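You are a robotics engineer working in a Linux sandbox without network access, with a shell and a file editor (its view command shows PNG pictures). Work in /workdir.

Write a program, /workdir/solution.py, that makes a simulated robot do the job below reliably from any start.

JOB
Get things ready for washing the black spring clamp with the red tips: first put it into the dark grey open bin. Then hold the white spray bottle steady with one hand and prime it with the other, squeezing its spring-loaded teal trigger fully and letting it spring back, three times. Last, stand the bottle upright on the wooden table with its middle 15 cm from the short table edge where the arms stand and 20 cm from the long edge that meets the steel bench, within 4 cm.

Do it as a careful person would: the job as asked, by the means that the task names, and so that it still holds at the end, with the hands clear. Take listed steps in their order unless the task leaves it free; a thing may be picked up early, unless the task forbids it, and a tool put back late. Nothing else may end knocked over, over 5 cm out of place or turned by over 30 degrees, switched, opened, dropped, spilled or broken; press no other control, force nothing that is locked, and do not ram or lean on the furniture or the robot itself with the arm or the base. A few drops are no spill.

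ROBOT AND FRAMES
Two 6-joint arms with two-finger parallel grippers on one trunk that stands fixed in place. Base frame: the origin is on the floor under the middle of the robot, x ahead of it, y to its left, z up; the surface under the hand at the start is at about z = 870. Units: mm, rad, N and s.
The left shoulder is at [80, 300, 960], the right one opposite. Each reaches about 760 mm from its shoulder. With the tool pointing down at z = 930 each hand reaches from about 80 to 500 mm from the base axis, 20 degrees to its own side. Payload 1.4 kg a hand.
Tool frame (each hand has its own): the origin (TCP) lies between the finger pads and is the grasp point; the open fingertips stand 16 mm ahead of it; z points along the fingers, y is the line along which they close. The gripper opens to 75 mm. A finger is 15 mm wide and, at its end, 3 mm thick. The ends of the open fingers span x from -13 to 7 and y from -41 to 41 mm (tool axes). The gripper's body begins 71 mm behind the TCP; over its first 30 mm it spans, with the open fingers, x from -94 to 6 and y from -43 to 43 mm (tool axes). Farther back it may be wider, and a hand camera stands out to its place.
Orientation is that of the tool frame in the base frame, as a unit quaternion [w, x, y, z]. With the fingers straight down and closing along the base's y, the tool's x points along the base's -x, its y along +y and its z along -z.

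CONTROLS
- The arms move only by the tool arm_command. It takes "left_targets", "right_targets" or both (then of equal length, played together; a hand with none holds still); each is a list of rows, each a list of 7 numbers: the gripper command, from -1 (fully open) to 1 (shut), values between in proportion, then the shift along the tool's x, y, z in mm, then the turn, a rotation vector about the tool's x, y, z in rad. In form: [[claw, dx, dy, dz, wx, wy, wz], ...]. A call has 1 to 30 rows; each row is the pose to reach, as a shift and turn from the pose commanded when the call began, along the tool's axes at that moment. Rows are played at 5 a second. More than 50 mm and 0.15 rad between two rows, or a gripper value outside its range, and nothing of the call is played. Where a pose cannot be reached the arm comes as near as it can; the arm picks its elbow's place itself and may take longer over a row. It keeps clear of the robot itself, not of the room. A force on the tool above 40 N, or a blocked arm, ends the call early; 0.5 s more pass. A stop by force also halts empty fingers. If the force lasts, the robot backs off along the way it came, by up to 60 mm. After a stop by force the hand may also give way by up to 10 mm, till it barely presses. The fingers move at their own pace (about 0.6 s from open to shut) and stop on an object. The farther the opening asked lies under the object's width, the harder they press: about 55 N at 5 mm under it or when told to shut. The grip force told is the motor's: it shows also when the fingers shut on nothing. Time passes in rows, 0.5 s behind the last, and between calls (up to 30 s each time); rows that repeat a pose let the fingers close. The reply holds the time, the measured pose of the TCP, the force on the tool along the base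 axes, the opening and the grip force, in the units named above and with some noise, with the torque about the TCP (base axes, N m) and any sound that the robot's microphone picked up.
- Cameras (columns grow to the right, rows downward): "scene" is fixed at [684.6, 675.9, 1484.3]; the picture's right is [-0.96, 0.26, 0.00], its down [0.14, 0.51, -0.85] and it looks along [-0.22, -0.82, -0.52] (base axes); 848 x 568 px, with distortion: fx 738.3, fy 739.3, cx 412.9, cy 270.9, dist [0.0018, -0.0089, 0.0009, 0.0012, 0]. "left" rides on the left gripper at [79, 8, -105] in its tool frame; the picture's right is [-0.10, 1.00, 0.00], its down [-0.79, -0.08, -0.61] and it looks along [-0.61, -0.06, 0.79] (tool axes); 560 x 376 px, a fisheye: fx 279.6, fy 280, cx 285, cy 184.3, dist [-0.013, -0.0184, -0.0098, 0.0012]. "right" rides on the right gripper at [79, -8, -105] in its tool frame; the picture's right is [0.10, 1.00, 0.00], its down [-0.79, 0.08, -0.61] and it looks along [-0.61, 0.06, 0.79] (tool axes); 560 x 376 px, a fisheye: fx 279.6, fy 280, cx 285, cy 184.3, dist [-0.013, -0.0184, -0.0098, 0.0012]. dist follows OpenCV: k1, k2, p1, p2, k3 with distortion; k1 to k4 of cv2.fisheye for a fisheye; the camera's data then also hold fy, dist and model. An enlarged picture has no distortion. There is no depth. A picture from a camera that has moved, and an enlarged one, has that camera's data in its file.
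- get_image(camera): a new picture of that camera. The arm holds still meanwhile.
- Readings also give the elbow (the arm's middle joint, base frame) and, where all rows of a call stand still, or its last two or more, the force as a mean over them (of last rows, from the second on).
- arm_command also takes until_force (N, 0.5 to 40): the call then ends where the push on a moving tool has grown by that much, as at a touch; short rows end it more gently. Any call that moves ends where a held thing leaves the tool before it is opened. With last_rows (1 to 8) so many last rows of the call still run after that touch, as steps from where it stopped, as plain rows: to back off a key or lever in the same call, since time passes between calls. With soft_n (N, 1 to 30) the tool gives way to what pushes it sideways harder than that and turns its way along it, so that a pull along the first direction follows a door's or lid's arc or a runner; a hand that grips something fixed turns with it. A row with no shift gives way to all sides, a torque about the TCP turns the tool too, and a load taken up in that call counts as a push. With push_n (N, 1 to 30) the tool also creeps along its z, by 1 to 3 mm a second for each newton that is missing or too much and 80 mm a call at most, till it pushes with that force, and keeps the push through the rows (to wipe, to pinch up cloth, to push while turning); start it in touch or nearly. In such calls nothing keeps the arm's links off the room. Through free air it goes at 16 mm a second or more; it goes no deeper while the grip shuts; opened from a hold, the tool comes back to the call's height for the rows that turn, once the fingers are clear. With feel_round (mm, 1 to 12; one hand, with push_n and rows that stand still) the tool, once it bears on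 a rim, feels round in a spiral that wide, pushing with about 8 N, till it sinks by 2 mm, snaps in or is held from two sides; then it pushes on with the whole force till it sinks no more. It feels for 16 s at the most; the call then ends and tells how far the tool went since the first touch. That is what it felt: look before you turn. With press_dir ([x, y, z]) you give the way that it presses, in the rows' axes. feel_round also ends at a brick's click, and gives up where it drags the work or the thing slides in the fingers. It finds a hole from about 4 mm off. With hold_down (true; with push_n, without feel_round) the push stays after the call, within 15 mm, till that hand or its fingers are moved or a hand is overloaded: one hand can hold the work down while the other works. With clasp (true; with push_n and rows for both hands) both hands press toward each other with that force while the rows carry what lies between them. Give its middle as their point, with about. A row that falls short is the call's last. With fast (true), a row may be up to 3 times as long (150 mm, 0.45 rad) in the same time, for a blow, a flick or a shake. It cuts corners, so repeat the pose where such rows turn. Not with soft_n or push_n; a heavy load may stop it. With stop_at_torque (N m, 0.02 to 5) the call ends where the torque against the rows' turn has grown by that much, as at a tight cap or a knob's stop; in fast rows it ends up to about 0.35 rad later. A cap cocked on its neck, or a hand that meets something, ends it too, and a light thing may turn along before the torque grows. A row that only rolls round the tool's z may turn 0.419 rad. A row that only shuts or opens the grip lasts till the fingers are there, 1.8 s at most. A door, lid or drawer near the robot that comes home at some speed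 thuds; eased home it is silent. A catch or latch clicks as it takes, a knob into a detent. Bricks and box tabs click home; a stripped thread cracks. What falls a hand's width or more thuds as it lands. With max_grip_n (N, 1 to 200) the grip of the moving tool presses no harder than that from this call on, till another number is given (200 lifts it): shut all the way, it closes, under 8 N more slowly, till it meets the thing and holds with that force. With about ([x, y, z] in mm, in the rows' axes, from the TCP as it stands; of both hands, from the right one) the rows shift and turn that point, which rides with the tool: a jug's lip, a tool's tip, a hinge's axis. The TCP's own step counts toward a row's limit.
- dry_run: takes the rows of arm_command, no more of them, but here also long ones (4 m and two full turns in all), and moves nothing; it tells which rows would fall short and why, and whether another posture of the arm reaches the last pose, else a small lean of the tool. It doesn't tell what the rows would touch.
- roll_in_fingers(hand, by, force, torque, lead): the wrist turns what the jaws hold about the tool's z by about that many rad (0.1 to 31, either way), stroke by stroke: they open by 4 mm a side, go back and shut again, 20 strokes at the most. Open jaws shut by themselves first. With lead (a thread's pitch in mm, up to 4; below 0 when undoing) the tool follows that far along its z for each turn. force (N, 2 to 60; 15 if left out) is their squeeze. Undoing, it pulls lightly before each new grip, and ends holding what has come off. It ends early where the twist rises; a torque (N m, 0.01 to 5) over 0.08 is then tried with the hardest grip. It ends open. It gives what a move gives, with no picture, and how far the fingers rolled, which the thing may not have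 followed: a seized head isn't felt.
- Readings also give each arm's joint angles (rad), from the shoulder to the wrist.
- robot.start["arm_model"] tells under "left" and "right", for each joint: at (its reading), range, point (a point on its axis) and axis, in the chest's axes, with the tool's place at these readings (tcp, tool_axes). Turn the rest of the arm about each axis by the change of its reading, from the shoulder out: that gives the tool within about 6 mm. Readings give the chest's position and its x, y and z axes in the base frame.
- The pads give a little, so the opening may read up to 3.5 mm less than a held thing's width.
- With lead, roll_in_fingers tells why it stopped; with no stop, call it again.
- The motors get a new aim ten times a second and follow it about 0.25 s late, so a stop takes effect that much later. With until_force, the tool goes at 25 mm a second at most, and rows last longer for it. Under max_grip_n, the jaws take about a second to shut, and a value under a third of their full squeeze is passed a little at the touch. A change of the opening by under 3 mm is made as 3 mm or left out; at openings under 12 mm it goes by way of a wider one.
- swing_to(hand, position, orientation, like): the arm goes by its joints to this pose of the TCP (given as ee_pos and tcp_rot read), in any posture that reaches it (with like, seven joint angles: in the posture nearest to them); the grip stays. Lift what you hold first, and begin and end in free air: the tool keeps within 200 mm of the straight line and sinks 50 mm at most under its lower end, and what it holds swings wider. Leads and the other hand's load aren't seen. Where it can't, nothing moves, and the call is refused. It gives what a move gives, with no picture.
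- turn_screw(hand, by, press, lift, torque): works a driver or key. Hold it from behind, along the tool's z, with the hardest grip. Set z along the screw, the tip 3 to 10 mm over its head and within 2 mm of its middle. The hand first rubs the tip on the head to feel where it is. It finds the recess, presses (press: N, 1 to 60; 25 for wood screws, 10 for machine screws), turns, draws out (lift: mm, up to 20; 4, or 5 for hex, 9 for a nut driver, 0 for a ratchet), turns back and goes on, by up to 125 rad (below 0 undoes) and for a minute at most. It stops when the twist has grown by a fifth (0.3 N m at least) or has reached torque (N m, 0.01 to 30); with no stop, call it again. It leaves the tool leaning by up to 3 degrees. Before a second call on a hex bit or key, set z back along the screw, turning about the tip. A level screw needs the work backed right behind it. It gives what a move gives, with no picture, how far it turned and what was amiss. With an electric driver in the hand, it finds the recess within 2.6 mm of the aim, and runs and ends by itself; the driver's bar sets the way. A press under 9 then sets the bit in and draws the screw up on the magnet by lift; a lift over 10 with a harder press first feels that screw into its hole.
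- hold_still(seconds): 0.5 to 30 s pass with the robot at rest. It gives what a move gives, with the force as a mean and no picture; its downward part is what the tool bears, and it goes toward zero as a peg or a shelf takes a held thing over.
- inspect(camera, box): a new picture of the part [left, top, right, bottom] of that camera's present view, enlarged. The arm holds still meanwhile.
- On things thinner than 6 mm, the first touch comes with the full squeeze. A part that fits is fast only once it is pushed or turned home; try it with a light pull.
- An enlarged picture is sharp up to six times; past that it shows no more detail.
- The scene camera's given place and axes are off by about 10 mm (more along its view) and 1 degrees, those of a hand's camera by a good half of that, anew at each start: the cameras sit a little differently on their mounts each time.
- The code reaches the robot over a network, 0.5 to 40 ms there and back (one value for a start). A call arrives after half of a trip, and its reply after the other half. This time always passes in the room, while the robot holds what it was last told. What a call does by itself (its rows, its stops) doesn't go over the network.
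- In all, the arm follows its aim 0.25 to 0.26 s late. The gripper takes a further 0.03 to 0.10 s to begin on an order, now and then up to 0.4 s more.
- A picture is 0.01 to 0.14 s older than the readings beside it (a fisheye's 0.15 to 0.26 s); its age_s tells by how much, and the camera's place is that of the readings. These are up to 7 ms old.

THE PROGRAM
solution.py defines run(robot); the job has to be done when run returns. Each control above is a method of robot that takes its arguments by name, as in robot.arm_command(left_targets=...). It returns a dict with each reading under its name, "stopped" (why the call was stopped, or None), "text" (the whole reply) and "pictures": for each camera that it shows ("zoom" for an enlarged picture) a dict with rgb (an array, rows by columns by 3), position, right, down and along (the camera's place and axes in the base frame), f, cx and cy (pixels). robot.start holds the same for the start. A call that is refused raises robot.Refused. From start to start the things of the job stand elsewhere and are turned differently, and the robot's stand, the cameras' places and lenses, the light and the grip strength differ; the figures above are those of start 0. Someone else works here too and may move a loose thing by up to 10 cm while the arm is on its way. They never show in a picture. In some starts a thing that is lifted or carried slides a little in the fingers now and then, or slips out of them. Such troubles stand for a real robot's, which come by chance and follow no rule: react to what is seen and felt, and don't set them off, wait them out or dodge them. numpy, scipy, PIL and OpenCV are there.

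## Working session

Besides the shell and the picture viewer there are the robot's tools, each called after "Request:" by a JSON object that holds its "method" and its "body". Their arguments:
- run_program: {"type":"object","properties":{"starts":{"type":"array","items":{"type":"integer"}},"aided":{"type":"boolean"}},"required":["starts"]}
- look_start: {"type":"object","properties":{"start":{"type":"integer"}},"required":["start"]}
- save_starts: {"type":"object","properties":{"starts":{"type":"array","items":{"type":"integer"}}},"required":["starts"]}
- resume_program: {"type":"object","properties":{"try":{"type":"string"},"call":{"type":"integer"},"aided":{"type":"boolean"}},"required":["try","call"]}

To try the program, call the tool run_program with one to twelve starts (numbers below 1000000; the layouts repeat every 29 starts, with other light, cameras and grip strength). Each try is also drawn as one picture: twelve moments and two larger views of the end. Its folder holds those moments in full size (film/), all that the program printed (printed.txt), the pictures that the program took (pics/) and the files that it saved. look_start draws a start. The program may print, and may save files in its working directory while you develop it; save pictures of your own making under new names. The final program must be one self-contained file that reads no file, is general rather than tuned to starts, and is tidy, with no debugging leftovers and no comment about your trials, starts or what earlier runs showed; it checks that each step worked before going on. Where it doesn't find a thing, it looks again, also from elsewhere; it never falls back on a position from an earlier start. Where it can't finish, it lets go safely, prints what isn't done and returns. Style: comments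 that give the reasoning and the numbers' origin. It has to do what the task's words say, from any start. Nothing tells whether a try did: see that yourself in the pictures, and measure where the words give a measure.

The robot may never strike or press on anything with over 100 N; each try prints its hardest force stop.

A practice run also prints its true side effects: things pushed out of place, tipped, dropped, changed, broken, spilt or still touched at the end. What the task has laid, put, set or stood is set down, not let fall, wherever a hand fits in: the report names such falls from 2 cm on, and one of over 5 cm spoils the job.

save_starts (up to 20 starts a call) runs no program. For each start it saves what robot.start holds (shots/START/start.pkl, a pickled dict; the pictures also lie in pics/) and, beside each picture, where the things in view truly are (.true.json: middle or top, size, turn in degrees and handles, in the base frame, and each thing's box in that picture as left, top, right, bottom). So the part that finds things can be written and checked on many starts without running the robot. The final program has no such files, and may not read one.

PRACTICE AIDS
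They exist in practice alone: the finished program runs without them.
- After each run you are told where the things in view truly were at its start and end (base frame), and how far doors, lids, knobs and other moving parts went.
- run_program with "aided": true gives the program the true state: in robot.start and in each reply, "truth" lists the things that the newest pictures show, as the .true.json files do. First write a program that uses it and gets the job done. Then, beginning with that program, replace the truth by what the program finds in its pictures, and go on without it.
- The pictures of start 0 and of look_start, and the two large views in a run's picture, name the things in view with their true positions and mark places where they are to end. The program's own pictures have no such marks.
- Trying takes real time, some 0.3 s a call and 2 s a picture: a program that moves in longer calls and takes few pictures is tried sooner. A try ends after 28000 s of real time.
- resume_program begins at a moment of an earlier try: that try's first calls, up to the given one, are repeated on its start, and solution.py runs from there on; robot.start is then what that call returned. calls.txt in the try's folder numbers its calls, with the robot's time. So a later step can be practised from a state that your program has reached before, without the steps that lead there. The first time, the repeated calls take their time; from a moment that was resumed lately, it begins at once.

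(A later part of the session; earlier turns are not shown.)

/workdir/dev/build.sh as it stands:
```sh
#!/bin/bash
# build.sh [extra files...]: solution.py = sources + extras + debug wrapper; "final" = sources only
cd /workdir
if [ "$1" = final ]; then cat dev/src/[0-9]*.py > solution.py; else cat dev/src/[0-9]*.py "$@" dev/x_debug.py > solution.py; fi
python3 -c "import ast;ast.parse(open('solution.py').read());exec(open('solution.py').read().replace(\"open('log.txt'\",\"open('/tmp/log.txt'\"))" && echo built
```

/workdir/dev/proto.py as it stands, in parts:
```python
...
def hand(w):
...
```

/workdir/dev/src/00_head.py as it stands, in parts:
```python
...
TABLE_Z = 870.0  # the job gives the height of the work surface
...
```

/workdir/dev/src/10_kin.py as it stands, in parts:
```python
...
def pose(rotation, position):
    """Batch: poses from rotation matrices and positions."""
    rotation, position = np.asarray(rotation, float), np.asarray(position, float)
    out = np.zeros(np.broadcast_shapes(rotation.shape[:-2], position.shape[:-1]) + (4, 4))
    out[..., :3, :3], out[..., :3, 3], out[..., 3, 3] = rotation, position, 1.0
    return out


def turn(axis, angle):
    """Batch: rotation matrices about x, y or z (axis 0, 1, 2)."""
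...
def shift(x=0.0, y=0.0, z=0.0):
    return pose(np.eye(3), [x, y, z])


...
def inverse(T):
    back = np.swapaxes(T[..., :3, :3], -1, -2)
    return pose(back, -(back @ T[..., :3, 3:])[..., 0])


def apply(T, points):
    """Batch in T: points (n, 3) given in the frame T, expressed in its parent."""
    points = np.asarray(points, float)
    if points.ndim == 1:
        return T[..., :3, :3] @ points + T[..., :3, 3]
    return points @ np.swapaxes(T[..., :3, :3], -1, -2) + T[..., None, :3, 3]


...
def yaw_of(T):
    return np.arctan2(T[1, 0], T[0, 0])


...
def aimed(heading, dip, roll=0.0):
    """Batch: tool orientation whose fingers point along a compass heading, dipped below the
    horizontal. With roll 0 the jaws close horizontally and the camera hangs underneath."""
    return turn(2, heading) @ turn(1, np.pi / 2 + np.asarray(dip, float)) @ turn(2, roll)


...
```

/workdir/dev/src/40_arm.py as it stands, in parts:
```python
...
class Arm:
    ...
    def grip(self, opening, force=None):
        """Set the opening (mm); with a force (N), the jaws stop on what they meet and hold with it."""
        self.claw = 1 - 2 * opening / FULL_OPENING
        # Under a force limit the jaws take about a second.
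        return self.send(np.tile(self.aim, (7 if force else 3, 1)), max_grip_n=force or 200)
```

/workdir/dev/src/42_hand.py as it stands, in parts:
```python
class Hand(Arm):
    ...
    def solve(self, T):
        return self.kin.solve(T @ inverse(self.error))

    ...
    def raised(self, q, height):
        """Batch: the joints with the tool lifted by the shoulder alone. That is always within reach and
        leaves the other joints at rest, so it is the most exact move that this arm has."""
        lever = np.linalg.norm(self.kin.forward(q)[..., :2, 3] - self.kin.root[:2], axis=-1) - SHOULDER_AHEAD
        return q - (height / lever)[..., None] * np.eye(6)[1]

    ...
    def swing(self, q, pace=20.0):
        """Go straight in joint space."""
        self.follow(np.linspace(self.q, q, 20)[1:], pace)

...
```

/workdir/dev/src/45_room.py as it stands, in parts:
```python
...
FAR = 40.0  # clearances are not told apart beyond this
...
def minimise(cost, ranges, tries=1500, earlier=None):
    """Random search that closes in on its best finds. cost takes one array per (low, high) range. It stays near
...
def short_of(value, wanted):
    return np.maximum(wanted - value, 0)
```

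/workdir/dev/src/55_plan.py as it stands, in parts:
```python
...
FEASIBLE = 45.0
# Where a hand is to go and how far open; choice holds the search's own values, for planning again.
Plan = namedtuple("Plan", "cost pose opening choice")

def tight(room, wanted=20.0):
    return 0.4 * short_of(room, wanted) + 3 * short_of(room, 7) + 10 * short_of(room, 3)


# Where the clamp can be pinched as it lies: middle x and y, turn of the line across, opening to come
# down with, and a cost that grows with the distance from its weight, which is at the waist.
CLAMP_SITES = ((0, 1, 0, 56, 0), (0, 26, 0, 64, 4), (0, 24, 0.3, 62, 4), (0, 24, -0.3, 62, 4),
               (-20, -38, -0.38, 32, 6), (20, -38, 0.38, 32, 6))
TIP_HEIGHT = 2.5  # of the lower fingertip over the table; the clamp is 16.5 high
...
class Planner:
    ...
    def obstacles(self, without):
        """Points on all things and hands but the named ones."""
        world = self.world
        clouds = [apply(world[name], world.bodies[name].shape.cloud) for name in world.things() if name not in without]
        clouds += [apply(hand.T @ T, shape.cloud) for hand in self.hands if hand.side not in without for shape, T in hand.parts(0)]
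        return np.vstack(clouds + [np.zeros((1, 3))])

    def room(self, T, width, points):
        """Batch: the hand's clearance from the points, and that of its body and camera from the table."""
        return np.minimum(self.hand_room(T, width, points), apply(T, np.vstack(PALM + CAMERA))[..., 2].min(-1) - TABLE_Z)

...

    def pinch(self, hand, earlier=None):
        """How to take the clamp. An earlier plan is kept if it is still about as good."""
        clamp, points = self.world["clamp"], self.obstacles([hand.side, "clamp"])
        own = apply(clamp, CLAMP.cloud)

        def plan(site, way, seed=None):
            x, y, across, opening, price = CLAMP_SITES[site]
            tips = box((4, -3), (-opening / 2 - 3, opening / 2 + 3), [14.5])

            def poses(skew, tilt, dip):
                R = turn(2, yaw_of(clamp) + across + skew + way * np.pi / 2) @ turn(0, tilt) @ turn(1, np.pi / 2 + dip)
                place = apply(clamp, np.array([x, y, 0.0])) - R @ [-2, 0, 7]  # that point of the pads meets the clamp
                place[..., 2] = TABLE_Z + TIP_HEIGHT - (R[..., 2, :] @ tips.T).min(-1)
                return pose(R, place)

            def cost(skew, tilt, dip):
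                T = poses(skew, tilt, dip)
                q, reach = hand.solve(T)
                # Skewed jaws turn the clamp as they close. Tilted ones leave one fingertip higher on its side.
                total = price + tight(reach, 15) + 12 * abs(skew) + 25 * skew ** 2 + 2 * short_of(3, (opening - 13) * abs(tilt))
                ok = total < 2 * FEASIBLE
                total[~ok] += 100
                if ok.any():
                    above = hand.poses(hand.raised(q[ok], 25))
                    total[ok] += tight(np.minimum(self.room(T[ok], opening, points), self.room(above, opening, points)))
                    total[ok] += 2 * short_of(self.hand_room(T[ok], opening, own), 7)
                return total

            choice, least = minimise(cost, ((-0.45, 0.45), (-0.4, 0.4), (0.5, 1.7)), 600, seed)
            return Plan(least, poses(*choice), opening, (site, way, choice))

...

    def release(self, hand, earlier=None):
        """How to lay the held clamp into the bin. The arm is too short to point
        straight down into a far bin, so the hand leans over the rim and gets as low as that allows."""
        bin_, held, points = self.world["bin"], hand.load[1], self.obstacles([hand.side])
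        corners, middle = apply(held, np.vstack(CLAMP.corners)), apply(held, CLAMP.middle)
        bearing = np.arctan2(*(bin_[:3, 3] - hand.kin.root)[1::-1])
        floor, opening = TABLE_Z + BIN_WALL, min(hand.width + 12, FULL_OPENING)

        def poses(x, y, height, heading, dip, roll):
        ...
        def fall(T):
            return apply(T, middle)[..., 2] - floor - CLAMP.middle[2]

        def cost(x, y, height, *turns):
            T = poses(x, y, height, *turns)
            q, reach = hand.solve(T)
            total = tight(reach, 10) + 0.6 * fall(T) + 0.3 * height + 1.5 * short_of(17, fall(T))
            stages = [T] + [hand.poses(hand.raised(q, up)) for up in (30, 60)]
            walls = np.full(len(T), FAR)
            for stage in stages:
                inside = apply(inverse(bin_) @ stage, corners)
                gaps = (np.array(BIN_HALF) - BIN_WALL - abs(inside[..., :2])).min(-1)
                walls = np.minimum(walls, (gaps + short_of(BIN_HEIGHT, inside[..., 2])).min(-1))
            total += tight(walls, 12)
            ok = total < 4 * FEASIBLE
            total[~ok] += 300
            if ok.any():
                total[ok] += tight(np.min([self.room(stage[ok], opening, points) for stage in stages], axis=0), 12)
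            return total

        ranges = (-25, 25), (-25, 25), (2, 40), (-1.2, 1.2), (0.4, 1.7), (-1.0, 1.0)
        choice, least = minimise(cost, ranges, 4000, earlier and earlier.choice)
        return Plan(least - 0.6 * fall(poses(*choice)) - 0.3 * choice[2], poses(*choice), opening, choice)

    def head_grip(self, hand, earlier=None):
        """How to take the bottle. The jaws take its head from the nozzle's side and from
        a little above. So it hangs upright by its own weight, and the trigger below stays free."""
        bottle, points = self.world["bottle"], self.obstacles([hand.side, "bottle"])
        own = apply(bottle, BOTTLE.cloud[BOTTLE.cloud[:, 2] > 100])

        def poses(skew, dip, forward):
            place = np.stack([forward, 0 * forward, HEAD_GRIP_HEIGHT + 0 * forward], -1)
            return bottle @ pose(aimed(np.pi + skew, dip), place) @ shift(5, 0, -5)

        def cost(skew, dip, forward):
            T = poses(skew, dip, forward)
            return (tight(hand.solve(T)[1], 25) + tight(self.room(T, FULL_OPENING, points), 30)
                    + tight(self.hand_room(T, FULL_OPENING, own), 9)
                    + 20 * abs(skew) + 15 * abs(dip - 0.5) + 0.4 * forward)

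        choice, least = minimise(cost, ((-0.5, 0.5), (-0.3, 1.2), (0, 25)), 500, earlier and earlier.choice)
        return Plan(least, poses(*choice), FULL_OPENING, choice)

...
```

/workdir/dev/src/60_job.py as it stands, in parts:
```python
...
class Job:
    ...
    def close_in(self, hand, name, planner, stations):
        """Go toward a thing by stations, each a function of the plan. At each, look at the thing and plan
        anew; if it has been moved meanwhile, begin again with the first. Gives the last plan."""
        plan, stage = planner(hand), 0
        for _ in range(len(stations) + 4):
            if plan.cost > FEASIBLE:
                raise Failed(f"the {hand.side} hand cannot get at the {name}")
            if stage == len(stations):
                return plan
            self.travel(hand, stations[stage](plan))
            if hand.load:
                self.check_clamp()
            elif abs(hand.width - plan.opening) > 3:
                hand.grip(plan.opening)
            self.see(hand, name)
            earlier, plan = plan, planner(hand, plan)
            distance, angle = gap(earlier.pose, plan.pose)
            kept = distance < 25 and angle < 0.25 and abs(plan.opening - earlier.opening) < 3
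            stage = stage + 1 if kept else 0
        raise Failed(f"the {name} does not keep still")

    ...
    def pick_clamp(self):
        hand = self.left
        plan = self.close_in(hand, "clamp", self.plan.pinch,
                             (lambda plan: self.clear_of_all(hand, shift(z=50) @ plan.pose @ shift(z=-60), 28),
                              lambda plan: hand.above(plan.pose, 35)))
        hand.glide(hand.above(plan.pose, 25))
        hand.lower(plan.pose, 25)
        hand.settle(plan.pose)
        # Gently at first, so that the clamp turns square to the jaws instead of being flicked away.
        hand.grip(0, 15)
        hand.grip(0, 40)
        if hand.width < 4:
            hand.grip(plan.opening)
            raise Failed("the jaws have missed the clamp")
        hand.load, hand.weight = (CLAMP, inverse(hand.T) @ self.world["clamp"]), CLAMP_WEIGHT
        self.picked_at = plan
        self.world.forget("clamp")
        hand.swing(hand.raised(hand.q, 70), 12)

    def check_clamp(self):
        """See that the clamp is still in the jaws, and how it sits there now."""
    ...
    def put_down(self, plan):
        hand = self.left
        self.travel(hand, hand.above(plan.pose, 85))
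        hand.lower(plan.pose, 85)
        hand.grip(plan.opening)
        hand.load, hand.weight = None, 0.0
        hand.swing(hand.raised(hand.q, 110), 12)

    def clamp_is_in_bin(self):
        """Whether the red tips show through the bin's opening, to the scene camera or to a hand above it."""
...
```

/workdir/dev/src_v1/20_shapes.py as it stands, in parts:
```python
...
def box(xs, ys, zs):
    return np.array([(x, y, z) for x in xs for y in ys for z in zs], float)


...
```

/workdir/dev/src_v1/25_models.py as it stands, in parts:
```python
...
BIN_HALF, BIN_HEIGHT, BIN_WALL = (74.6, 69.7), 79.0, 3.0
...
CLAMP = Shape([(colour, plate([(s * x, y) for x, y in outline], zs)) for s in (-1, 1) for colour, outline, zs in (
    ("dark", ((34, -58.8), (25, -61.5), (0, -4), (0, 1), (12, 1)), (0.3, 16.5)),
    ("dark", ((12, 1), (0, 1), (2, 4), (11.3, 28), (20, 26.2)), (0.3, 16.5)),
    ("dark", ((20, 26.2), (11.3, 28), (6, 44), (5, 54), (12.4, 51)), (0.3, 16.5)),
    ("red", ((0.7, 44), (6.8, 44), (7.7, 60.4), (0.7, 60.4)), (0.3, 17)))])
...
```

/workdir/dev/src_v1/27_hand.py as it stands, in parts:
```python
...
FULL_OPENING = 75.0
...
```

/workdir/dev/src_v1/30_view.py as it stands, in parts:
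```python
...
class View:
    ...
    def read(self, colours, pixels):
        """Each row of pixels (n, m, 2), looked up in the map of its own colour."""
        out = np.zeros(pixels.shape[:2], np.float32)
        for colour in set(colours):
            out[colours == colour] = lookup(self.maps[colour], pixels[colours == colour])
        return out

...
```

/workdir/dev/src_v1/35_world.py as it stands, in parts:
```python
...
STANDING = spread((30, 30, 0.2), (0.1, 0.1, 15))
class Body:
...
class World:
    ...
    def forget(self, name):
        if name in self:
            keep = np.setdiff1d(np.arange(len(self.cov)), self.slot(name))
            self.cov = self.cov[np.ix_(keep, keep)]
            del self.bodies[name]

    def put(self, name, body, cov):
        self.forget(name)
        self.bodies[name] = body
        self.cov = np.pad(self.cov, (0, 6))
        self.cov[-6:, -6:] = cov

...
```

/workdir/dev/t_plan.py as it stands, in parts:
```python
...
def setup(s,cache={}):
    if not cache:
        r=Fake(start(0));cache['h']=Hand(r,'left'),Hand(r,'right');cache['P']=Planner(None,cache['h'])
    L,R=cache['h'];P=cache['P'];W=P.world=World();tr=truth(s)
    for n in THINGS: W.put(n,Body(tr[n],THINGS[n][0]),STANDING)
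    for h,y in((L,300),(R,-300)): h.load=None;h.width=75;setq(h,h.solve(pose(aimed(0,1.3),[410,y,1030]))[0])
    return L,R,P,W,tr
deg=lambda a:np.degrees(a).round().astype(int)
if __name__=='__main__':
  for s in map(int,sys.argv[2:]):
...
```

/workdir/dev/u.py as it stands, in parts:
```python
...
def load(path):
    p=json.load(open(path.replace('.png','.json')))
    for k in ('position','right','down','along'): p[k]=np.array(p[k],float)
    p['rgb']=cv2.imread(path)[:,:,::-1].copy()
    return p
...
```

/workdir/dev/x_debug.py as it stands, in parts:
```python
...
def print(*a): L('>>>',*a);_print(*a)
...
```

Request:
{"method": "run_program", "body": {"starts": [12], "aided": true}}

```text
start 12: the program ran to its end; ended at 73 s after 32 calls; force stops 0; side effects: none; picture: runs/020_start12/film.png
truly, at the start (base frame, mm): spring clamp middle [691.0, 178.0, 879.0], turned 80.0 degrees; parts bin middle [522.0, 24.0, 910.0], turned -101.0 degrees; spray bottle middle [668.0, -120.0, 1005.0], turned 0.0 degrees; spray bottle trigger middle [631.0, -120.0, 1095.0], turned to -0.0 degrees (shut 0.0, open 20.0); work table middle [2000.0, 140.0, 435.0], turned 0.0 degrees; hold-down block middle [560.0, 183.0, 900.0], turned 10.0 degrees; routing jig middle [570.0, 555.0, 895.0], turned -2.0 degrees; hold-down block middle [750.0, 268.0, 900.0], turned 170.0 degrees; hex key middle [819.0, -336.0, 872.0], turned 0.0 degrees; wood screw middle [812.0, -235.0, 873.0], turned 30.0 degrees; parts tub middle [795.0, 158.0, 895.0], turned 3.0 degrees; hex nut middle [820.0, -270.0, 874.0], turned 20.0 degrees; hex nut middle [817.0, -200.0, 874.0], turned 0.0 degrees; wood screw middle [825.0, -360.0, 873.0], turned 4.0 degrees
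truly, at the end (base frame, mm): spring clamp middle [531.0, 21.0, 883.0], turned 5.0 degrees; parts bin middle [522.0, 24.0, 910.0], turned -101.0 degrees; spray bottle middle [668.0, -120.0, 1005.0], turned 0.0 degrees; spray bottle trigger middle [631.0, -120.0, 1095.0], turned to -0.0 degrees (shut 0.0, open 20.0); work table middle [2000.0, 140.0, 435.0], turned 0.0 degrees; hold-down block middle [560.0, 183.0, 900.0], turned 10.0 degrees; parts tub middle [799.0, 157.0, 895.0], turned 1.0 degrees; hold-down block middle [750.0, 268.0, 900.0], turned 170.0 degrees; hex nut middle [817.0, -200.0, 874.0], turned 0.0 degrees; wood screw middle [812.0, -235.0, 873.0], turned 30.0 degrees; hex key middle [819.0, -336.0, 872.0], turned 0.0 degrees
truly, parts that move: spray bottle trigger turns from 0 (shut) to 20 (open) degrees: -0 at the start, -0 to -0 on the way, -0 at the end
```

```bash
cd /workdir && grep -v "spray bottle" runs/020_start12/log.txt | sed -n '/PICK_CLAMP/,$p' | cut -c1-190
```

```text
PICK_CLAMP
 pinch 4 [673 192 888|155 38 -177] (3, -1) [-0. -2. 52.]
     truth spring clamp [[691.0, 178.0, 879.0], 80.0, 0]
   l #10 move 155 [642 211 986|155 38 -177] miss [0.5 0.9 1.2] [-0.1 -0.3 -0. ] F [-8.  1. -2.] w 75.0
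     truth spring clamp [[691.0, 178.0, 879.0], 80.0, 0]
   l #11 grip [62] w 62.0 gf 0.1 shift [ 0.5 -0.3  0.3] [-0.1 -0.2 -0. ] R [401.4, -305.4, 1035.2]
     truth spring clamp [[691.0, 178.0, 879.0], 80.0, 0]
 look 4 left clamp bo 76/249 bi 99/168 tu 96/208 bl 99/136 bl 100/42 cl 92/209 err [ 7.9  9.6 -7.3] [-2.8  2.3 -0.3] [701 183 870|80 -0 -0]
 pinch 5 [673 190 887|154 39 -178] (3, -1) [ 0. -2. 51.]
     truth spring clamp [[691.0, 178.0, 879.0], 80.0, 0]
   l #13 move 72 [674 189 922|154 42 -179] miss [-1.2 -0.7 -0.7] [-0.   0.6  0.1] F [-4.  1.  0.] w 62.0
     truth spring clamp [[691.0, 178.0, 879.0], 80.0, 0]
 look 5 left clamp bo 49/204 bi 98/67 tu 89/188 bl 65/132 bl 99/30 cl 97/155 err [ 9.  13.3 -9.2] [-2.6  2.3 -0.5] [701 183 870|80 -0 -0]
 pinch 5 [672 190 887|154 39 -177] (3, -1) [ 0. -2. 51.]
     truth spring clamp [[691.0, 178.0, 879.0], 80.0, 0]
   l #15 move 10 [674 190 910|154 41 -178] miss [-0.6 -0.  -2.5] [-0.   0.2  0.2] F [-9.  2. -2.] w 62.0
     truth spring clamp [[691.0, 178.0, 879.0], 80.0, 0]
   l #16 move 24 [672 189 886|155 39 -177] miss [ 0.7 -1.   1.7] [-0.  -0.3  0. ] F [-8.  1. -0.] w 62.0
     truth spring clamp [[693.0, 173.0, 879.0], 76.0, 1]
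   l #17 grip [ 0 15] w 43.4 gf 13.8 shift [ 0.4  0.  -0.1] [ 0.   0.1 -0. ] R [401.2, -305.5, 1035.2]
     truth spring clamp [[694.0, 171.0, 879.0], 73.0, 1]
   l #18 grip [ 0 40] w 41.9 gf 39.7 shift [0.5 0.1 0.2] [-0.  -0.1  0. ] R [401.2, -305.5, 1035.2]
     truth spring clamp [[695.0, 171.0, 949.0], 73.0, 6]
   l #19 move 68 [674 189 955|153 45 -180] miss [-3.5 -0.  -2.4] [0.2 0.8 0.1] F [-5.  0. -3.] w 41.9
LAY_CLAMP
     truth spring clamp [[695.0, 171.0, 949.0], 73.0, 6]
 load 6 0.78 [-0.8 -4.6  1.3] [ 0.5  0.1 -7.2] w 41.9 [703 177 943|73 -1 -6]
 release 2 fall 16 [539 57 909|79 28 179] [ 1. -7.  2.] [-69.  62.   2.]
     truth spring clamp [[518.0, 35.0, 1024.0], -5.0, 16]
     truth spring clamp [[518.0, 34.0, 1024.0], -5.0, 16]
   l #22 move 200 [538 57 1036|71 30 163] miss [ 0.1 -0.7  7.5] [-0.3 -0.8 -0.6] F [-2.  1. -2.] w 40.6
     truth spring clamp [[518.0, 34.0, 1024.0], -5.0, 16]
 load 7 0.95 [-1.7 -2.5 -1.3] [ 0.9  1.5 -4.5] w 40.6 [539 27 1017|-6 -16 7]
     truth spring clamp [[518.0, 34.0, 1024.0], -5.0, 16]
 look 8 left bin bo 79/405 bi 89/218 err [ 8.1 10.9 -5.2] [-1.7  4.   0.3] [529 27 870|80 -0 0]
 release 3 fall 16 [535 57 911|80 28 176] [ 1. -4.  3.] [-62.  62.   7.]
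     truth spring clamp [[529.0, 21.0, 991.0], -4.0, 16]
   l #25 move 34 [537 57 1006|74 30 164] miss [1.1 0.5 5. ] [-0.6 -0.6 -0.1] F [-0.  1.  0.] w 40.6
     truth spring clamp [[529.0, 21.0, 991.0], -4.0, 16]
 load 9 0.89 [0.4 1.  0.2] [ 0.2 -0.7 -0.2] w 40.6 [540 28 987|-4 -15 7]
     truth spring clamp [[529.0, 21.0, 991.0], -4.0, 16]
 look 10 left bin bo 79/362 bi 93/228 err [ 7.4 10.9 -6.1] [-1.5  3.9  0.5] [529 27 870|80 -0 0]
 release 2 fall 16 [534 56 911|80 28 176] [ 0. -3.  2.] [-62.  62.   7.]
PUT_DOWN
     truth spring clamp [[529.0, 20.0, 982.0], -3.0, 16]
   l #28 move 8 [536 55 996|75 30 165] miss [ 1.  -0.5  0.4] [-0.1 -0.2  0.1] F [ 1. -0.  1.] w 40.6
     truth spring clamp [[530.0, 19.0, 942.0], -3.0, 14]
   l #29 move 41 [538 54 955|77 29 170] miss [ 0.3 -0.8  4.2] [-0.2 -0.9  0.1] F [-5.  3. -2.] w 40.6
     truth spring clamp [[531.0, 21.0, 883.0], 5.0, 0]
   l #30 grip [53.] w 52.7 gf 0.0 shift [ 0.5 -0.1 -0.3] [ 0.1  0.2 -0. ] R [401.0, -305.8, 1035.3]
     truth spring clamp [[531.0, 21.0, 883.0], 5.0, 0]
   l #31 move 71 [535 55 1026|73 30 161] miss [ 0.6 -0.6  1.2] [-0.1 -0.3 -0.1] F [ 7. -3.  4.] w 52.7
CLAMP_IS_IN_BIN
     truth spring clamp [[531.0, 21.0, 883.0], 5.0, 0]
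 look 11 scene None bo 91/78 bi 97/100 tu 97/116 bl 100/25  
 red True
cpu 26
```

```bash
cd /workdir
python3 - <<'E'
p='dev/src/55_plan.py';s=open(p).read()
s=s.replace('''CLAMP_SITES = ((0, 1, 0, 56, 0), (0, 26, 0, 64, 4), (0, 24, 0.3, 62, 4), (0, 24, -0.3, 62, 4),
               (-20, -38, -0.38, 32, 6), (20, -38, 0.38, 32, 6))''','''CLAMP_SITES = (0, 1, 0, 56, 0), (0, 26, 0, 64, 4), (-20, -38, -0.38, 32, 8), (20, -38, 0.38, 32, 8)''')
s=s.replace('''            total = tight(reach, 10) + 0.6 * fall(T) + 0.3 * height + 1.5 * short_of(17, fall(T))
''','''            total = tight(reach, 10) + 0.2 * (fall(T) + height) + 0.3 * short_of(20, fall(T))
''')
s=s.replace('''Plan(least - 0.6 * fall(poses(*choice)) - 0.3 * choice[2], poses''','''Plan(least, poses''')
s=s.replace("(2, 40), (-1.2, 1.2), (0.4, 1.7)","(2, 50), (-1.2, 1.2), (0.2, 1.7)")
open(p,'w').write(s)
E
cat > dev/t_sites.py <<'E'
exec(open('/workdir/dev/t_plan.py').read().split("if __name__")[0])
for s in map(int,sys.argv[1:]):
    L,R,P,W,tr=setup(s);o=f'{s:2d} '
    for site in range(4):
      for way in(-1,1):
        W.put('clamp',Body(tr['clamp'],CLAMP),STANDING);L.load=None
        p=P.pinch(L,Plan(1e9,None,0,(site,way,None))) if 0 else P._one(L,site,way)
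        if p.cost>60: continue
        x,y=CLAMP_SITES[site][:2];C=tr['clamp']@shift(x,y)@pose(turn(2,p.choice[2][0]),(0,0,0))@shift(-x,-y)
        W.forget('clamp');L.load=(CLAMP,inverse(p.pose)@C);L.width=(26,41,12,12)[site]
        r=P.release(L);f=apply(r.pose@L.load[1],CLAMP.middle)[2]-TABLE_Z-11.5
        o+=f'| s{site} {p.cost:.0f} {deg(p.choice[2])} rel {r.cost:.0f} fall {f:.0f} h {r.choice[2]:.0f} rm {P.room(r.pose[None],r.opening,P.obstacles(["left"]))[0]:.0f} re {L.solve(r.pose)[1]:.0f} '
    print(o,flush=True)
E
python3 - <<'E'
p='/workdir/dev/src/55_plan.py';s=open(p).read()
a=s.index('    def pinch(');b=s.index('    def release(')
s=s[:a]+'''    def pinch_at(self, hand, site, way, earlier=None):
        """How to take the clamp by one of its sites, with the hand on one side of it or the other."""
        clamp, points = self.world["clamp"], self.obstacles([hand.side, "clamp"])
        own = apply(clamp, CLAMP.cloud)
        x, y, across, opening, price = CLAMP_SITES[site]
        tips = box((4, -3), (-opening / 2 - 3, opening / 2 + 3), [14.5])

        def poses(skew, tilt, dip):
            R = turn(2, yaw_of(clamp) + across + skew + way * np.pi / 2) @ turn(0, tilt) @ turn(1, np.pi / 2 + dip)
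            place = apply(clamp, np.array([x, y, 0.0])) - R @ [-2, 0, 7]  # that point of the pads meets the clamp
            place[..., 2] = TABLE_Z + TIP_HEIGHT - (R[..., 2, :] @ tips.T).min(-1)
            return pose(R, place)

        def cost(skew, tilt, dip):
            T = poses(skew, tilt, dip)
            q, reach = hand.solve(T)
            # Skewed jaws turn the clamp as they close. Tilted ones leave one fingertip higher on its side.
            total = price + tight(reach, 15) + 12 * abs(skew) + 25 * skew ** 2 + 2 * short_of(3, (opening - 13) * abs(tilt))
            ok = total < 2 * FEASIBLE
            total[~ok] += 100
            if ok.any():
                above = hand.poses(hand.raised(q[ok], 25))
                total[ok] += tight(np.minimum(self.room(T[ok], opening, points), self.room(above, opening, points)))
                total[ok] += 2 * short_of(self.hand_room(T[ok], opening, own), 7)
            return total

        choice, least = minimise(cost, ((-0.5, 0.5), (-0.4, 0.4), (0.5, 1.7)), 600, earlier)
        return Plan(least, poses(*choice), opening, (site, way, choice))

    def pinch(self, hand, earlier=None):
        """How to take the clamp. An earlier plan is kept if it is still about as good."""
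        if earlier:
            again = self.pinch_at(hand, *earlier.choice)
            if again.cost < min(earlier.cost + 8, FEASIBLE):
                return again
        return min((self.pinch_at(hand, site, way) for site in range(len(CLAMP_SITES)) for way in (-1, 1)),
                   key=lambda plan: plan.cost)

'''+s[b:]
open(p,'w').write(s)
p='/workdir/dev/t_sites.py';s=open(p).read()
s=s.replace("P.pinch(L,Plan(1e9,None,0,(site,way,None))) if 0 else P._one(L,site,way)","P.pinch_at(L,site,way)")
open(p,'w').write(s)
E
export OMP_NUM_THREADS=1; (python3 dev/t_sites.py 0 1 2 3 4 5 6 7 8 9 10 11 13 14 > /tmp/a.txt &  python3 dev/t_sites.py 15 16 17 18 19 20 21 22 23 24 25 26 27 28 > /tmp/b.txt; wait); cat /tmp/a.txt /tmp/b.txt
```

```text
 0 | s0 18 [ 4 10 38] rel 5 fall 16 h 2 rm 12 re 42 | s1 12 [13  3 39] rel 6 fall 21 h 2 rm 12 re 33 | s2 30 [16 20 40] rel 7 fall 23 h 2 rm 12 re 30 | s3 50 [-10  23  38] rel 6 fall 20 h 2 rm 10 re 53 
 1 | s0 10 [-15  -4  44] rel 15 fall 33 h 16 rm 13 re 12 | s1 9 [-14  -3  51] rel 20 fall 42 h 10 rm 7 re 10 | s2 19 [-5 11 38] rel 13 fall 32 h 2 rm 9 re 11 | s3 30 [  9 -13  37] rel 14 fall 32 h 3 rm 8 re 10 
 2 | s0 23 [-14   4  38] rel 17 fall 33 h 26 rm 12 re 11 | s1 11 [-11  -3  41] rel 27 fall 45 h 41 rm 10 re 10 
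 3 | s0 10 [-15  -4  45] rel 5 fall 12 h 2 rm 14 re 40 | s1 9 [-13  -3  50] rel 5 fall 20 h 2 rm 12 re 32 | s2 14 [-5 10 39] rel 7 fall 22 h 2 rm 10 re 44 | s3 18 [10 -9 39] rel 6 fall 22 h 2 rm 11 re 20 
 4 | s0 25 [-16   6  38] rel 6 fall 19 h 6 rm 12 re 12 | s1 12 [-9 -3 40] rel 22 fall 40 h 32 rm 12 re 25 
 5 | s0 52 [28 23 42] rel 6 fall 15 h 6 rm 12 re 16 | s1 52 [29 19 37] rel 4 fall 11 h 2 rm 12 re 19 | s2 32 [-20 -22  44] rel 7 fall 20 h 4 rm 8 re 27 | s3 21 [12 19 44] rel 15 fall 34 h 12 rm 9 re 10 
 6 | s0 37 [-17  13  37] rel 28 fall 46 h 40 rm 8 re 10 | s1 12 [-9 -4 39] rel 39 fall 73 h 40 rm 12 re 10 
 7 | s0 34 [-17  11  37] rel 24 fall 42 h 33 rm 10 re 11 | s1 12 [-9 -3 39] rel 40 fall 69 h 49 rm 8 re 44 
 8 | s0 14 [-13  -3  39] rel 4 fall 14 h 2 rm 12 re 24 | s1 10 [-12  -3  45] rel 5 fall 20 h 2 rm 12 re 13 | s2 30 [-6 23 38] rel 7 fall 23 h 2 rm 10 re 42 | s3 36 [ 10 -23  38] rel 9 fall 23 h 2 rm 8 re 12 
 9 | s0 25 [-16   7  38] rel 8 fall 22 h 3 rm 7 re 11 | s1 12 [-9 -3 41] rel 11 fall 33 h 2 rm 12 re 9 
10 | s0 24 [15 12 38] rel 5 fall 16 h 2 rm 12 re 52 | s1 21 [24  3 38] rel 6 fall 22 h 2 rm 12 re 21 | s2 33 [20 22 42] rel 6 fall 23 h 2 rm 12 re 42 | s3 33 [29 14 40] rel 6 fall 21 h 2 rm 12 re 30 
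11 | s0 55 [-17  19  36] rel 12 fall 31 h 8 rm 12 re 10 | s1 23 [-8 -3 37] rel 18 fall 44 h 11 rm 12 re 11 
13 | s0 10 [-15  -4  45] rel 7 fall 20 h 2 rm 10 re 10 | s1 9 [-13  -3  50] rel 16 fall 37 h 9 rm 10 re 13 | s2 15 [-4 10 38] rel 10 fall 28 h 2 rm 12 re 11 | s3 18 [10 -9 39] rel 9 fall 22 h 6 rm 8 re 13 
14 
15 | s0 10 [-16  -4  45] rel 23 fall 43 h 29 rm 10 re 10 | s1 9 [-14  -3  50] rel 32 fall 53 h 41 rm 8 re 10 | s2 15 [-5 10 39] rel 15 fall 28 h 19 rm 8 re 10 | s3 21 [ 10 -11  38] rel 15 fall 29 h 16 rm 8 re 10 
16 | s0 11 [-14  -4  43] rel 11 fall 26 h 15 rm 12 re 12 | s1 9 [-13  -3  49] rel 22 fall 40 h 27 rm 10 re 9 | s2 29 [-3 12 37] rel 11 fall 25 h 6 rm 8 re 10 | s3 31 [ 10 -23  38] rel 10 fall 23 h 3 rm 7 re 23 
17 | s0 10 [-15  -4  45] rel 4 fall 10 h 2 rm 12 re 81 | s1 9 [-14  -3  50] rel 5 fall 16 h 2 rm 12 re 50 | s2 14 [-5 10 39] rel 7 fall 23 h 2 rm 12 re 21 | s3 18 [10 -8 39] rel 6 fall 23 h 2 rm 12 re 31 
18 | s0 10 [-16  -4  45] rel 8 fall 18 h 15 rm 10 re 10 | s1 9 [-14  -3  50] rel 23 fall 39 h 38 rm 10 re 10 | s2 14 [-4 10 39] rel 9 fall 23 h 2 rm 8 re 13 | s3 18 [11 -9 39] rel 12 fall 27 h 11 rm 8 re 18 
19 | s0 39 [-18  15  37] rel 16 fall 31 h 25 rm 10 re 11 | s1 13 [-9 -3 39] rel 28 fall 45 h 44 rm 8 re 17 
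20 | s0 50 [-19  19  37] rel 7 fall 21 h 2 rm 12 re 16 | s1 14 [-10  -3  39] rel 19 fall 42 h 12 rm 12 re 11 
21 | s0 32 [-16  10  38] rel 27 fall 49 h 25 rm 8 re 10 | s1 12 [-9 -3 40] rel 30 fall 58 h 24 rm 10 re 10 
22 | s0 10 [-15  -4  45] rel 30 fall 56 h 34 rm 12 re 21 | s1 9 [-14  -3  50] rel 38 fall 67 h 44 rm 12 re 11 | s2 16 [-4 10 39] rel 18 fall 32 h 24 rm 7 re 13 | s3 21 [ 10 -11  38] rel 22 fall 42 h 25 rm 10 re 12 
23 | s0 28 [-14   5  37] rel 7 fall 21 h 2 rm 11 re 25 | s1 11 [-11  -3  41] rel 18 fall 36 h 20 rm 12 re 21 
24 | s0 51 [29 22 50] rel 3 fall 9 h 2 rm 13 re 99 | s1 47 [29 17 39] rel 4 fall 10 h 2 rm 12 re 120 | s2 37 [  2 -23  42] rel 5 fall 17 h 2 rm 12 re 41 | s3 29 [  8 -23  97] rel 5 fall 19 h 2 rm 12 re 25 | s3 21 [21 11 41] rel 4 fall 18 h 2 rm 12 re 102 
25 | s0 10 [-14  -4  45] rel 31 fall 58 h 35 rm 12 re 12 | s1 9 [-14  -3  50] rel 37 fall 66 h 44 rm 8 re 13 | s2 14 [-4  9 39] rel 21 fall 41 h 23 rm 10 re 10 | s3 18 [10 -8 39] rel 26 fall 47 h 24 rm 7 re 9 
26 | s0 1 [ 5  4 44] rel 28 fall 52 h 35 rm 12 re 11 | s1 10 [ 8  3 39] rel 26 fall 50 h 25 rm 12 re 46 | s2 20 [  0 -23  97] rel 10 fall 29 h 2 rm 11 re 10 | s2 12 [13 10 44] rel 21 fall 45 h 14 rm 8 re 10 | s3 8 [ 0  1 49] rel 20 fall 41 h 19 rm 10 re 11 
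27 | s0 10 [-16  -4  45] rel 4 fall 9 h 2 rm 12 re 41 | s1 9 [-14  -3  50] rel 5 fall 17 h 2 rm 12 re 29 | s2 14 [-5 10 39] rel 7 fall 23 h 2 rm 12 re 24 | s3 18 [10 -9 39] rel 7 fall 21 h 2 rm 8 re 41 
28 | s0 16 [-12  -5  39] rel 5 fall 16 h 2 rm 14 re 34 | s1 11 [-11  -3  44] rel 6 fall 20 h 2 rm 12 re 15 
```

```bash
cd /workdir && python3 - <<'E'
p='dev/src/55_plan.py';s=open(p).read()
s=s.replace('''# Where a hand is to go and how far open; choice holds the search's own values, for planning again.
Plan = namedtuple("Plan", "cost pose opening choice")''','''# Where a hand is to go and how far open. choice holds the search's own values, for planning again;
# drawback is a further cost that does not make a plan unsafe.
Plan = namedtuple("Plan", "cost pose opening choice drawback", defaults=[0.0])''')
s=s.replace('''# Where the clamp can be pinched as it lies: middle x and y, turn of the line across, opening to come
# down with, and a cost that grows with the distance from its weight, which is at the waist.
CLAMP_SITES = (0, 1, 0, 56, 0), (0, 26, 0, 64, 4), (-20, -38, -0.38, 32, 8), (20, -38, 0.38, 32, 8)''',
'''# Where the clamp can be pinched as it lies (waist, jaws, either handle): middle x and y, turn of the line
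# across, width, opening to come down with, and a cost that grows with the distance from its weight.
CLAMP_SITES = ((0, 1, 0, 28, 56, 0), (0, 26, 0, 41, 64, 4), (-20, -38, -0.38, 12, 32, 8), (20, -38, 0.38, 12, 32, 8))''')
s=s.replace("x, y, across, opening, price = CLAMP_SITES[site]","x, y, across, _, opening, price = CLAMP_SITES[site]")
a=s.index('    def pinch(');b=s.index('    def head_grip(')
s=s[:a]+'''    def pinch(self, hand, earlier=None):
        """How to take the clamp so that it can also be laid low into the bin. An earlier plan is kept if it is
        still about as good."""
        if earlier:
            again = self.pinch_at(hand, *earlier.choice)
            if again.cost < min(earlier.cost + 8, FEASIBLE):
                return again

        def with_release(plan):
            site, _, (skew, _, _) = plan.choice
            x, y, _, width, _, _ = CLAMP_SITES[site]
            squared = self.world["clamp"] @ pose(turn(2, skew), (x, y, 0)) @ shift(-x, -y)  # as the jaws will turn it
            release = self.release_of(hand, inverse(plan.pose) @ squared, width)
            return plan.cost + short_of(30, plan.cost) + release.cost + release.drawback

        plans = sorted((self.pinch_at(hand, site, way) for site in range(len(CLAMP_SITES)) for way in (-1, 1)),
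                       key=lambda plan: plan.cost)
        return min((plan for plan in plans if plan.cost < FEASIBLE), key=with_release, default=plans[0])

    def release_of(self, hand, held, width, earlier=None):
        """How to lay a clamp that is so held into the bin. The arm is too short to point straight down into a
        far bin, so the hand leans over the rim and gets as low as that allows."""
        bin_, points = self.world["bin"], self.obstacles([hand.side, "clamp"])
        corners, middle = apply(held, np.vstack(CLAMP.corners)), apply(held, CLAMP.middle)
        bearing = np.arctan2(*(bin_[:3, 3] - hand.kin.root)[1::-1])
        floor, opening = TABLE_Z + BIN_WALL, min(width + 12, FULL_OPENING)

        def poses(x, y, height, heading, dip, roll):
            R = aimed(bearing + heading, dip, roll)
            place = apply(bin_, np.stack([x, y, 0 * x], -1)) - R @ middle
            place[..., 2] = floor + height - (R[..., 2, :] @ corners.T).min(-1)
            return pose(R, place)

        def drawback(T, height):
            """The job wants falls under 2 cm and allows none over 5. The lowest point counts, and the middle."""
            fall = apply(T, middle)[..., 2] - floor - CLAMP.middle[2]
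            return 0.2 * (fall + height) + 0.2 * short_of(17, fall) + 0.2 * short_of(17, height) + 0.6 * short_of(42, fall)

        def cost(x, y, height, *turns):
            T = poses(x, y, height, *turns)
            q, reach = hand.solve(T)
            stages = [T] + [hand.poses(hand.raised(q, up)) for up in (30, 60)]
            walls = np.full(len(T), FAR)
            for stage in stages:
                inside = apply(inverse(bin_) @ stage, corners)
                gaps = (np.array(BIN_HALF) - BIN_WALL - abs(inside[..., :2])).min(-1)
                walls = np.minimum(walls, (gaps + short_of(BIN_HEIGHT, inside[..., 2])).min(-1))
            total = tight(reach, 10) + tight(walls, 12) + drawback(T, height)
            ok = total < 4 * FEASIBLE
            total[~ok] += 300
            if ok.any():
                total[ok] += tight(np.min([self.room(stage[ok], opening, points) for stage in stages], axis=0), 12)
            return total

        ranges = (-25, 25), (-25, 25), (2, 60), (-1.2, 1.2), (0.2, 1.7), (-1.0, 1.0)
        choice, least = minimise(cost, ranges, 5000, earlier)
        T = poses(*choice)
        return Plan(least - drawback(T, choice[2]), T, opening, choice, drawback(T, choice[2]))

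    def release(self, hand, earlier=None):
        return self.release_of(hand, hand.load[1], hand.width, earlier and earlier.choice)

'''+s[b:]
open(p,'w').write(s)

p='dev/src/60_job.py';s=open(p).read()
s=s.replace('''        # Gently at first, so that the clamp turns square to the jaws instead of being flicked away.
        hand.grip(0, 15)
        hand.grip(0, 40)
''','''        # A firm grip turns the clamp square to the jaws, so that waits till it is clear of its neighbours.
        hand.grip(0, 15)
''')
s=s.replace('''        hand.swing(hand.raised(hand.q, 70), 12)
''','''        hand.swing(hand.raised(hand.q, 70), 12)
        hand.grip(0, 40)
''')
s=s.replace('''        hand.grip(plan.opening)
        hand.load, hand.weight = None, 0.0
        hand.swing(hand.raised(hand.q, 110), 12)''','''        hand.load, hand.weight = None, 0.0
        hand.grip(0, 1)  # so loose a grip lets the clamp swing down onto its heavy end
        hand.grip(plan.opening)
        hand.swing(hand.raised(hand.q, 110), 12)''')
open(p,'w').write(s)
E
cat > dev/t_sites.py <<'E'
exec(open('/workdir/dev/t_plan.py').read().split("if __name__")[0])
for s in map(int,sys.argv[1:]):
    L,R,P,W,tr=setup(s);o=f'{s:2d} ';t=time.time()
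    p=P.pinch(L);site=p.choice[0]
    x,y=CLAMP_SITES[site][:2];C=tr['clamp']@shift(x,y)@pose(turn(2,p.choice[2][0]),(0,0,0))@shift(-x,-y)
    rm=P.room(p.pose[None],p.opening,P.obstacles(["left","clamp"]))[0]
    W.forget('clamp');L.load=(CLAMP,inverse(p.pose)@C);L.width=CLAMP_SITES[site][3]
    r=P.release(L);f=apply(r.pose@L.load[1],CLAMP.middle)[2]-TABLE_Z-11.5
    o+=f's{site} {p.cost:.0f} {deg(p.choice[2])} rm {rm:.0f} re {L.solve(p.pose)[1]:.0f} | rel {r.cost:.0f} fall {f:.0f} h {r.choice[2]:.0f} {deg(r.choice[3:])} rm {P.room(r.pose[None],r.opening,P.obstacles(["left"]))[0]:.0f} re {L.solve(r.pose)[1]:.0f} {time.time()-t:.0f}s'
    print(o,flush=True)
E
export OMP_NUM_THREADS=1; (python3 dev/t_sites.py 0 1 2 3 4 5 6 7 8 9 10 11 13 14 > /tmp/a.txt &  python3 dev/t_sites.py 15 16 17 18 19 20 21 22 23 24 25 26 27 28 > /tmp/b.txt; wait); cat /tmp/a.txt /tmp/b.txt; dev/build.sh
```

```text
 0 s1 12 [13  3 39] rm 10 re 14 | rel 1 fall 21 h 2 [-43  58   5] rm 12 re 27 8s
 1 s1 9 [-14  -3  51] rm 18 re 15 | rel 3 fall 40 h 8 [-17  54  57] rm 9 re 10 9s
 2 s1 11 [-11  -3  41] rm 10 re 15 | rel 3 fall 39 h 28 [ 10  45 -17] rm 8 re 11 6s
 3 s0 10 [-15  -4  45] rm 15 re 16 | rel 1 fall 10 h 2 [59 52 -7] rm 12 re 24 10s
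 4 s1 12 [-9 -3 40] rm 7 re 18 | rel 2 fall 34 h 20 [ -1  51 -15] rm 12 re 13 5s
 5 s3 21 [12 19 44] rm 20 re 15 | rel 3 fall 31 h 8 [ 23  52 -57] rm 7 re 10 6s
 6 s1 12 [-9 -4 39] rm 7 re 15 | rel 2 fall 70 h 39 [-7 41 49] rm 7 re 10 4s
 7 s1 12 [-9 -3 39] rm 7 re 16 | rel 3 fall 49 h 47 [  3  37 -12] rm 8 re 10 5s
 8 s1 10 [-12  -3  45] rm 14 re 15 | rel 1 fall 20 h 2 [-42  59   8] rm 12 re 24 12s
 9 s1 12 [-9 -3 41] rm 7 re 16 | rel 1 fall 31 h 2 [ 50  57 -36] rm 10 re 11 6s
10 s1 21 [24  3 38] rm 7 re 8 | rel 1 fall 22 h 2 [-53  58   6] rm 12 re 22 13s
11 s1 23 [-8 -3 37] rm 4 re 7 | rel 3 fall 40 h 2 [ 13  52 -56] rm 7 re 13 5s
13 s0 10 [-15  -4  45] rm 15 re 17 | rel 1 fall 25 h 2 [-35  47  38] rm 12 re 14 10s
14 s2 421 [-29 -23  29] rm -18 re -17 | rel 1 fall 22 h 2 [40 56  3] rm 12 re 10 2s
15 s2 15 [-5 10 39] rm 7 re 14 | rel 3 fall 29 h 16 [-12  23   1] rm 8 re 13 8s
16 s0 11 [-14  -4  43] rm 11 re 16 | rel 3 fall 17 h 7 [  6  46 -20] rm 10 re 10 8s
17 s1 9 [-14  -3  50] rm 18 re 22 | rel 1 fall 16 h 2 [12 63 -5] rm 12 re 52 10s
18 s0 10 [-16  -4  45] rm 15 re 16 | rel 3 fall 15 h 10 [ 8 46  4] rm 8 re 12 9s
19 s1 13 [-9 -3 39] rm 7 re 12 | rel 4 fall 43 h 37 [-5 43 -9] rm 7 re 9 5s
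20 s1 14 [-10  -3  39] rm 8 re 11 | rel 2 fall 37 h 18 [ 15  51 -22] rm 10 re 14 4s
21 s1 12 [-9 -3 40] rm 7 re 15 | rel 2 fall 57 h 20 [-18  46  57] rm 9 re 10 4s
22 s2 16 [-4 10 39] rm 7 re 13 | rel 4 fall 29 h 18 [-6 25  0] rm 7 re 16 7s
23 s1 11 [-11  -3  41] rm 10 re 14 | rel 1 fall 33 h 10 [-5 53 21] rm 12 re 13 4s
24 s3 21 [21 11 41] rm 14 re 13 | rel 1 fall 18 h 2 [  6  62 -13] rm 11 re 94 10s
25 s2 14 [-4  9 39] rm 8 re 14 | rel 3 fall 35 h 17 [ 7 18  1] rm 7 re 8 7s
26 s3 8 [ 0  1 49] rm 32 re 48 | rel 2 fall 38 h 16 [ 13  45 -57] rm 8 re 10 9s
27 s0 10 [-16  -4  45] rm 15 re 16 | rel 1 fall 9 h 2 [-59  52  -7] rm 12 re 31 10s
28 s1 11 [-11  -3  44] rm 12 re 15 | rel 1 fall 19 h 2 [30 60 -6] rm 12 re 13 6s
built
```

Request:
{"method": "run_program", "body": {"starts": [25], "aided": true}}

```text
start 25: the program ran to its end; ended at 189 s after 80 calls; force stops 0; side effects: none; picture: runs/021_start25/film.png
truly, at the start (base frame, mm): spring clamp middle [691.0, 274.0, 879.0], turned 80.0 degrees; parts bin middle [723.0, 48.0, 910.0], turned 52.0 degrees; spray bottle middle [668.0, -120.0, 1005.0], turned 0.0 degrees; spray bottle trigger middle [631.0, -120.0, 1095.0], turned to -0.0 degrees (shut 0.0, open 20.0); work table middle [2000.0, 140.0, 435.0], turned 0.0 degrees; hold-down block middle [560.0, 279.0, 900.0], turned 10.0 degrees; routing jig middle [570.0, 555.0, 895.0], turned -2.0 degrees; hold-down block middle [750.0, 364.0, 900.0], turned 170.0 degrees; parts tub middle [795.0, 254.0, 895.0], turned 3.0 degrees; wood screw middle [812.0, -235.0, 873.0], turned 30.0 degrees; hex nut middle [820.0, -270.0, 874.0], turned 20.0 degrees; hex nut middle [817.0, -200.0, 874.0], turned 0.0 degrees
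truly, at the end (base frame, mm): spring clamp middle [707.0, 346.0, 879.0], turned 97.0 degrees; parts bin middle [723.0, 48.0, 910.0], turned 52.0 degrees; spray bottle middle [668.0, -120.0, 1005.0], turned 0.0 degrees; spray bottle trigger middle [631.0, -120.0, 1095.0], turned to -0.0 degrees (shut 0.0, open 20.0); work table middle [2000.0, 140.0, 435.0], turned 0.0 degrees; hold-down block middle [560.0, 279.0, 900.0], turned 10.0 degrees; routing jig middle [570.0, 555.0, 895.0], turned -2.0 degrees; hold-down block middle [746.0, 408.0, 900.0], turned -164.0 degrees; parts tub middle [802.0, 256.0, 895.0], turned -4.0 degrees; wood screw middle [812.0, -235.0, 873.0], turned 30.0 degrees; hex nut middle [820.0, -270.0, 874.0], turned 20.0 degrees; hex nut middle [817.0, -200.0, 874.0], turned 0.0 degrees
truly, parts that move: spray bottle trigger turns from 0 (shut) to 20 (open) degrees: -0 at the start, -0 to -0 on the way, -0 at the end
Trouble: the jaws have missed the clamp.
Trouble: the jaws have missed the clamp.
Trouble: the jaws have missed the clamp.
Trouble: the jaws have missed the clamp.
Not done: putting the clamp into the bin; priming the bottle; standing the bottle in its place.
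```

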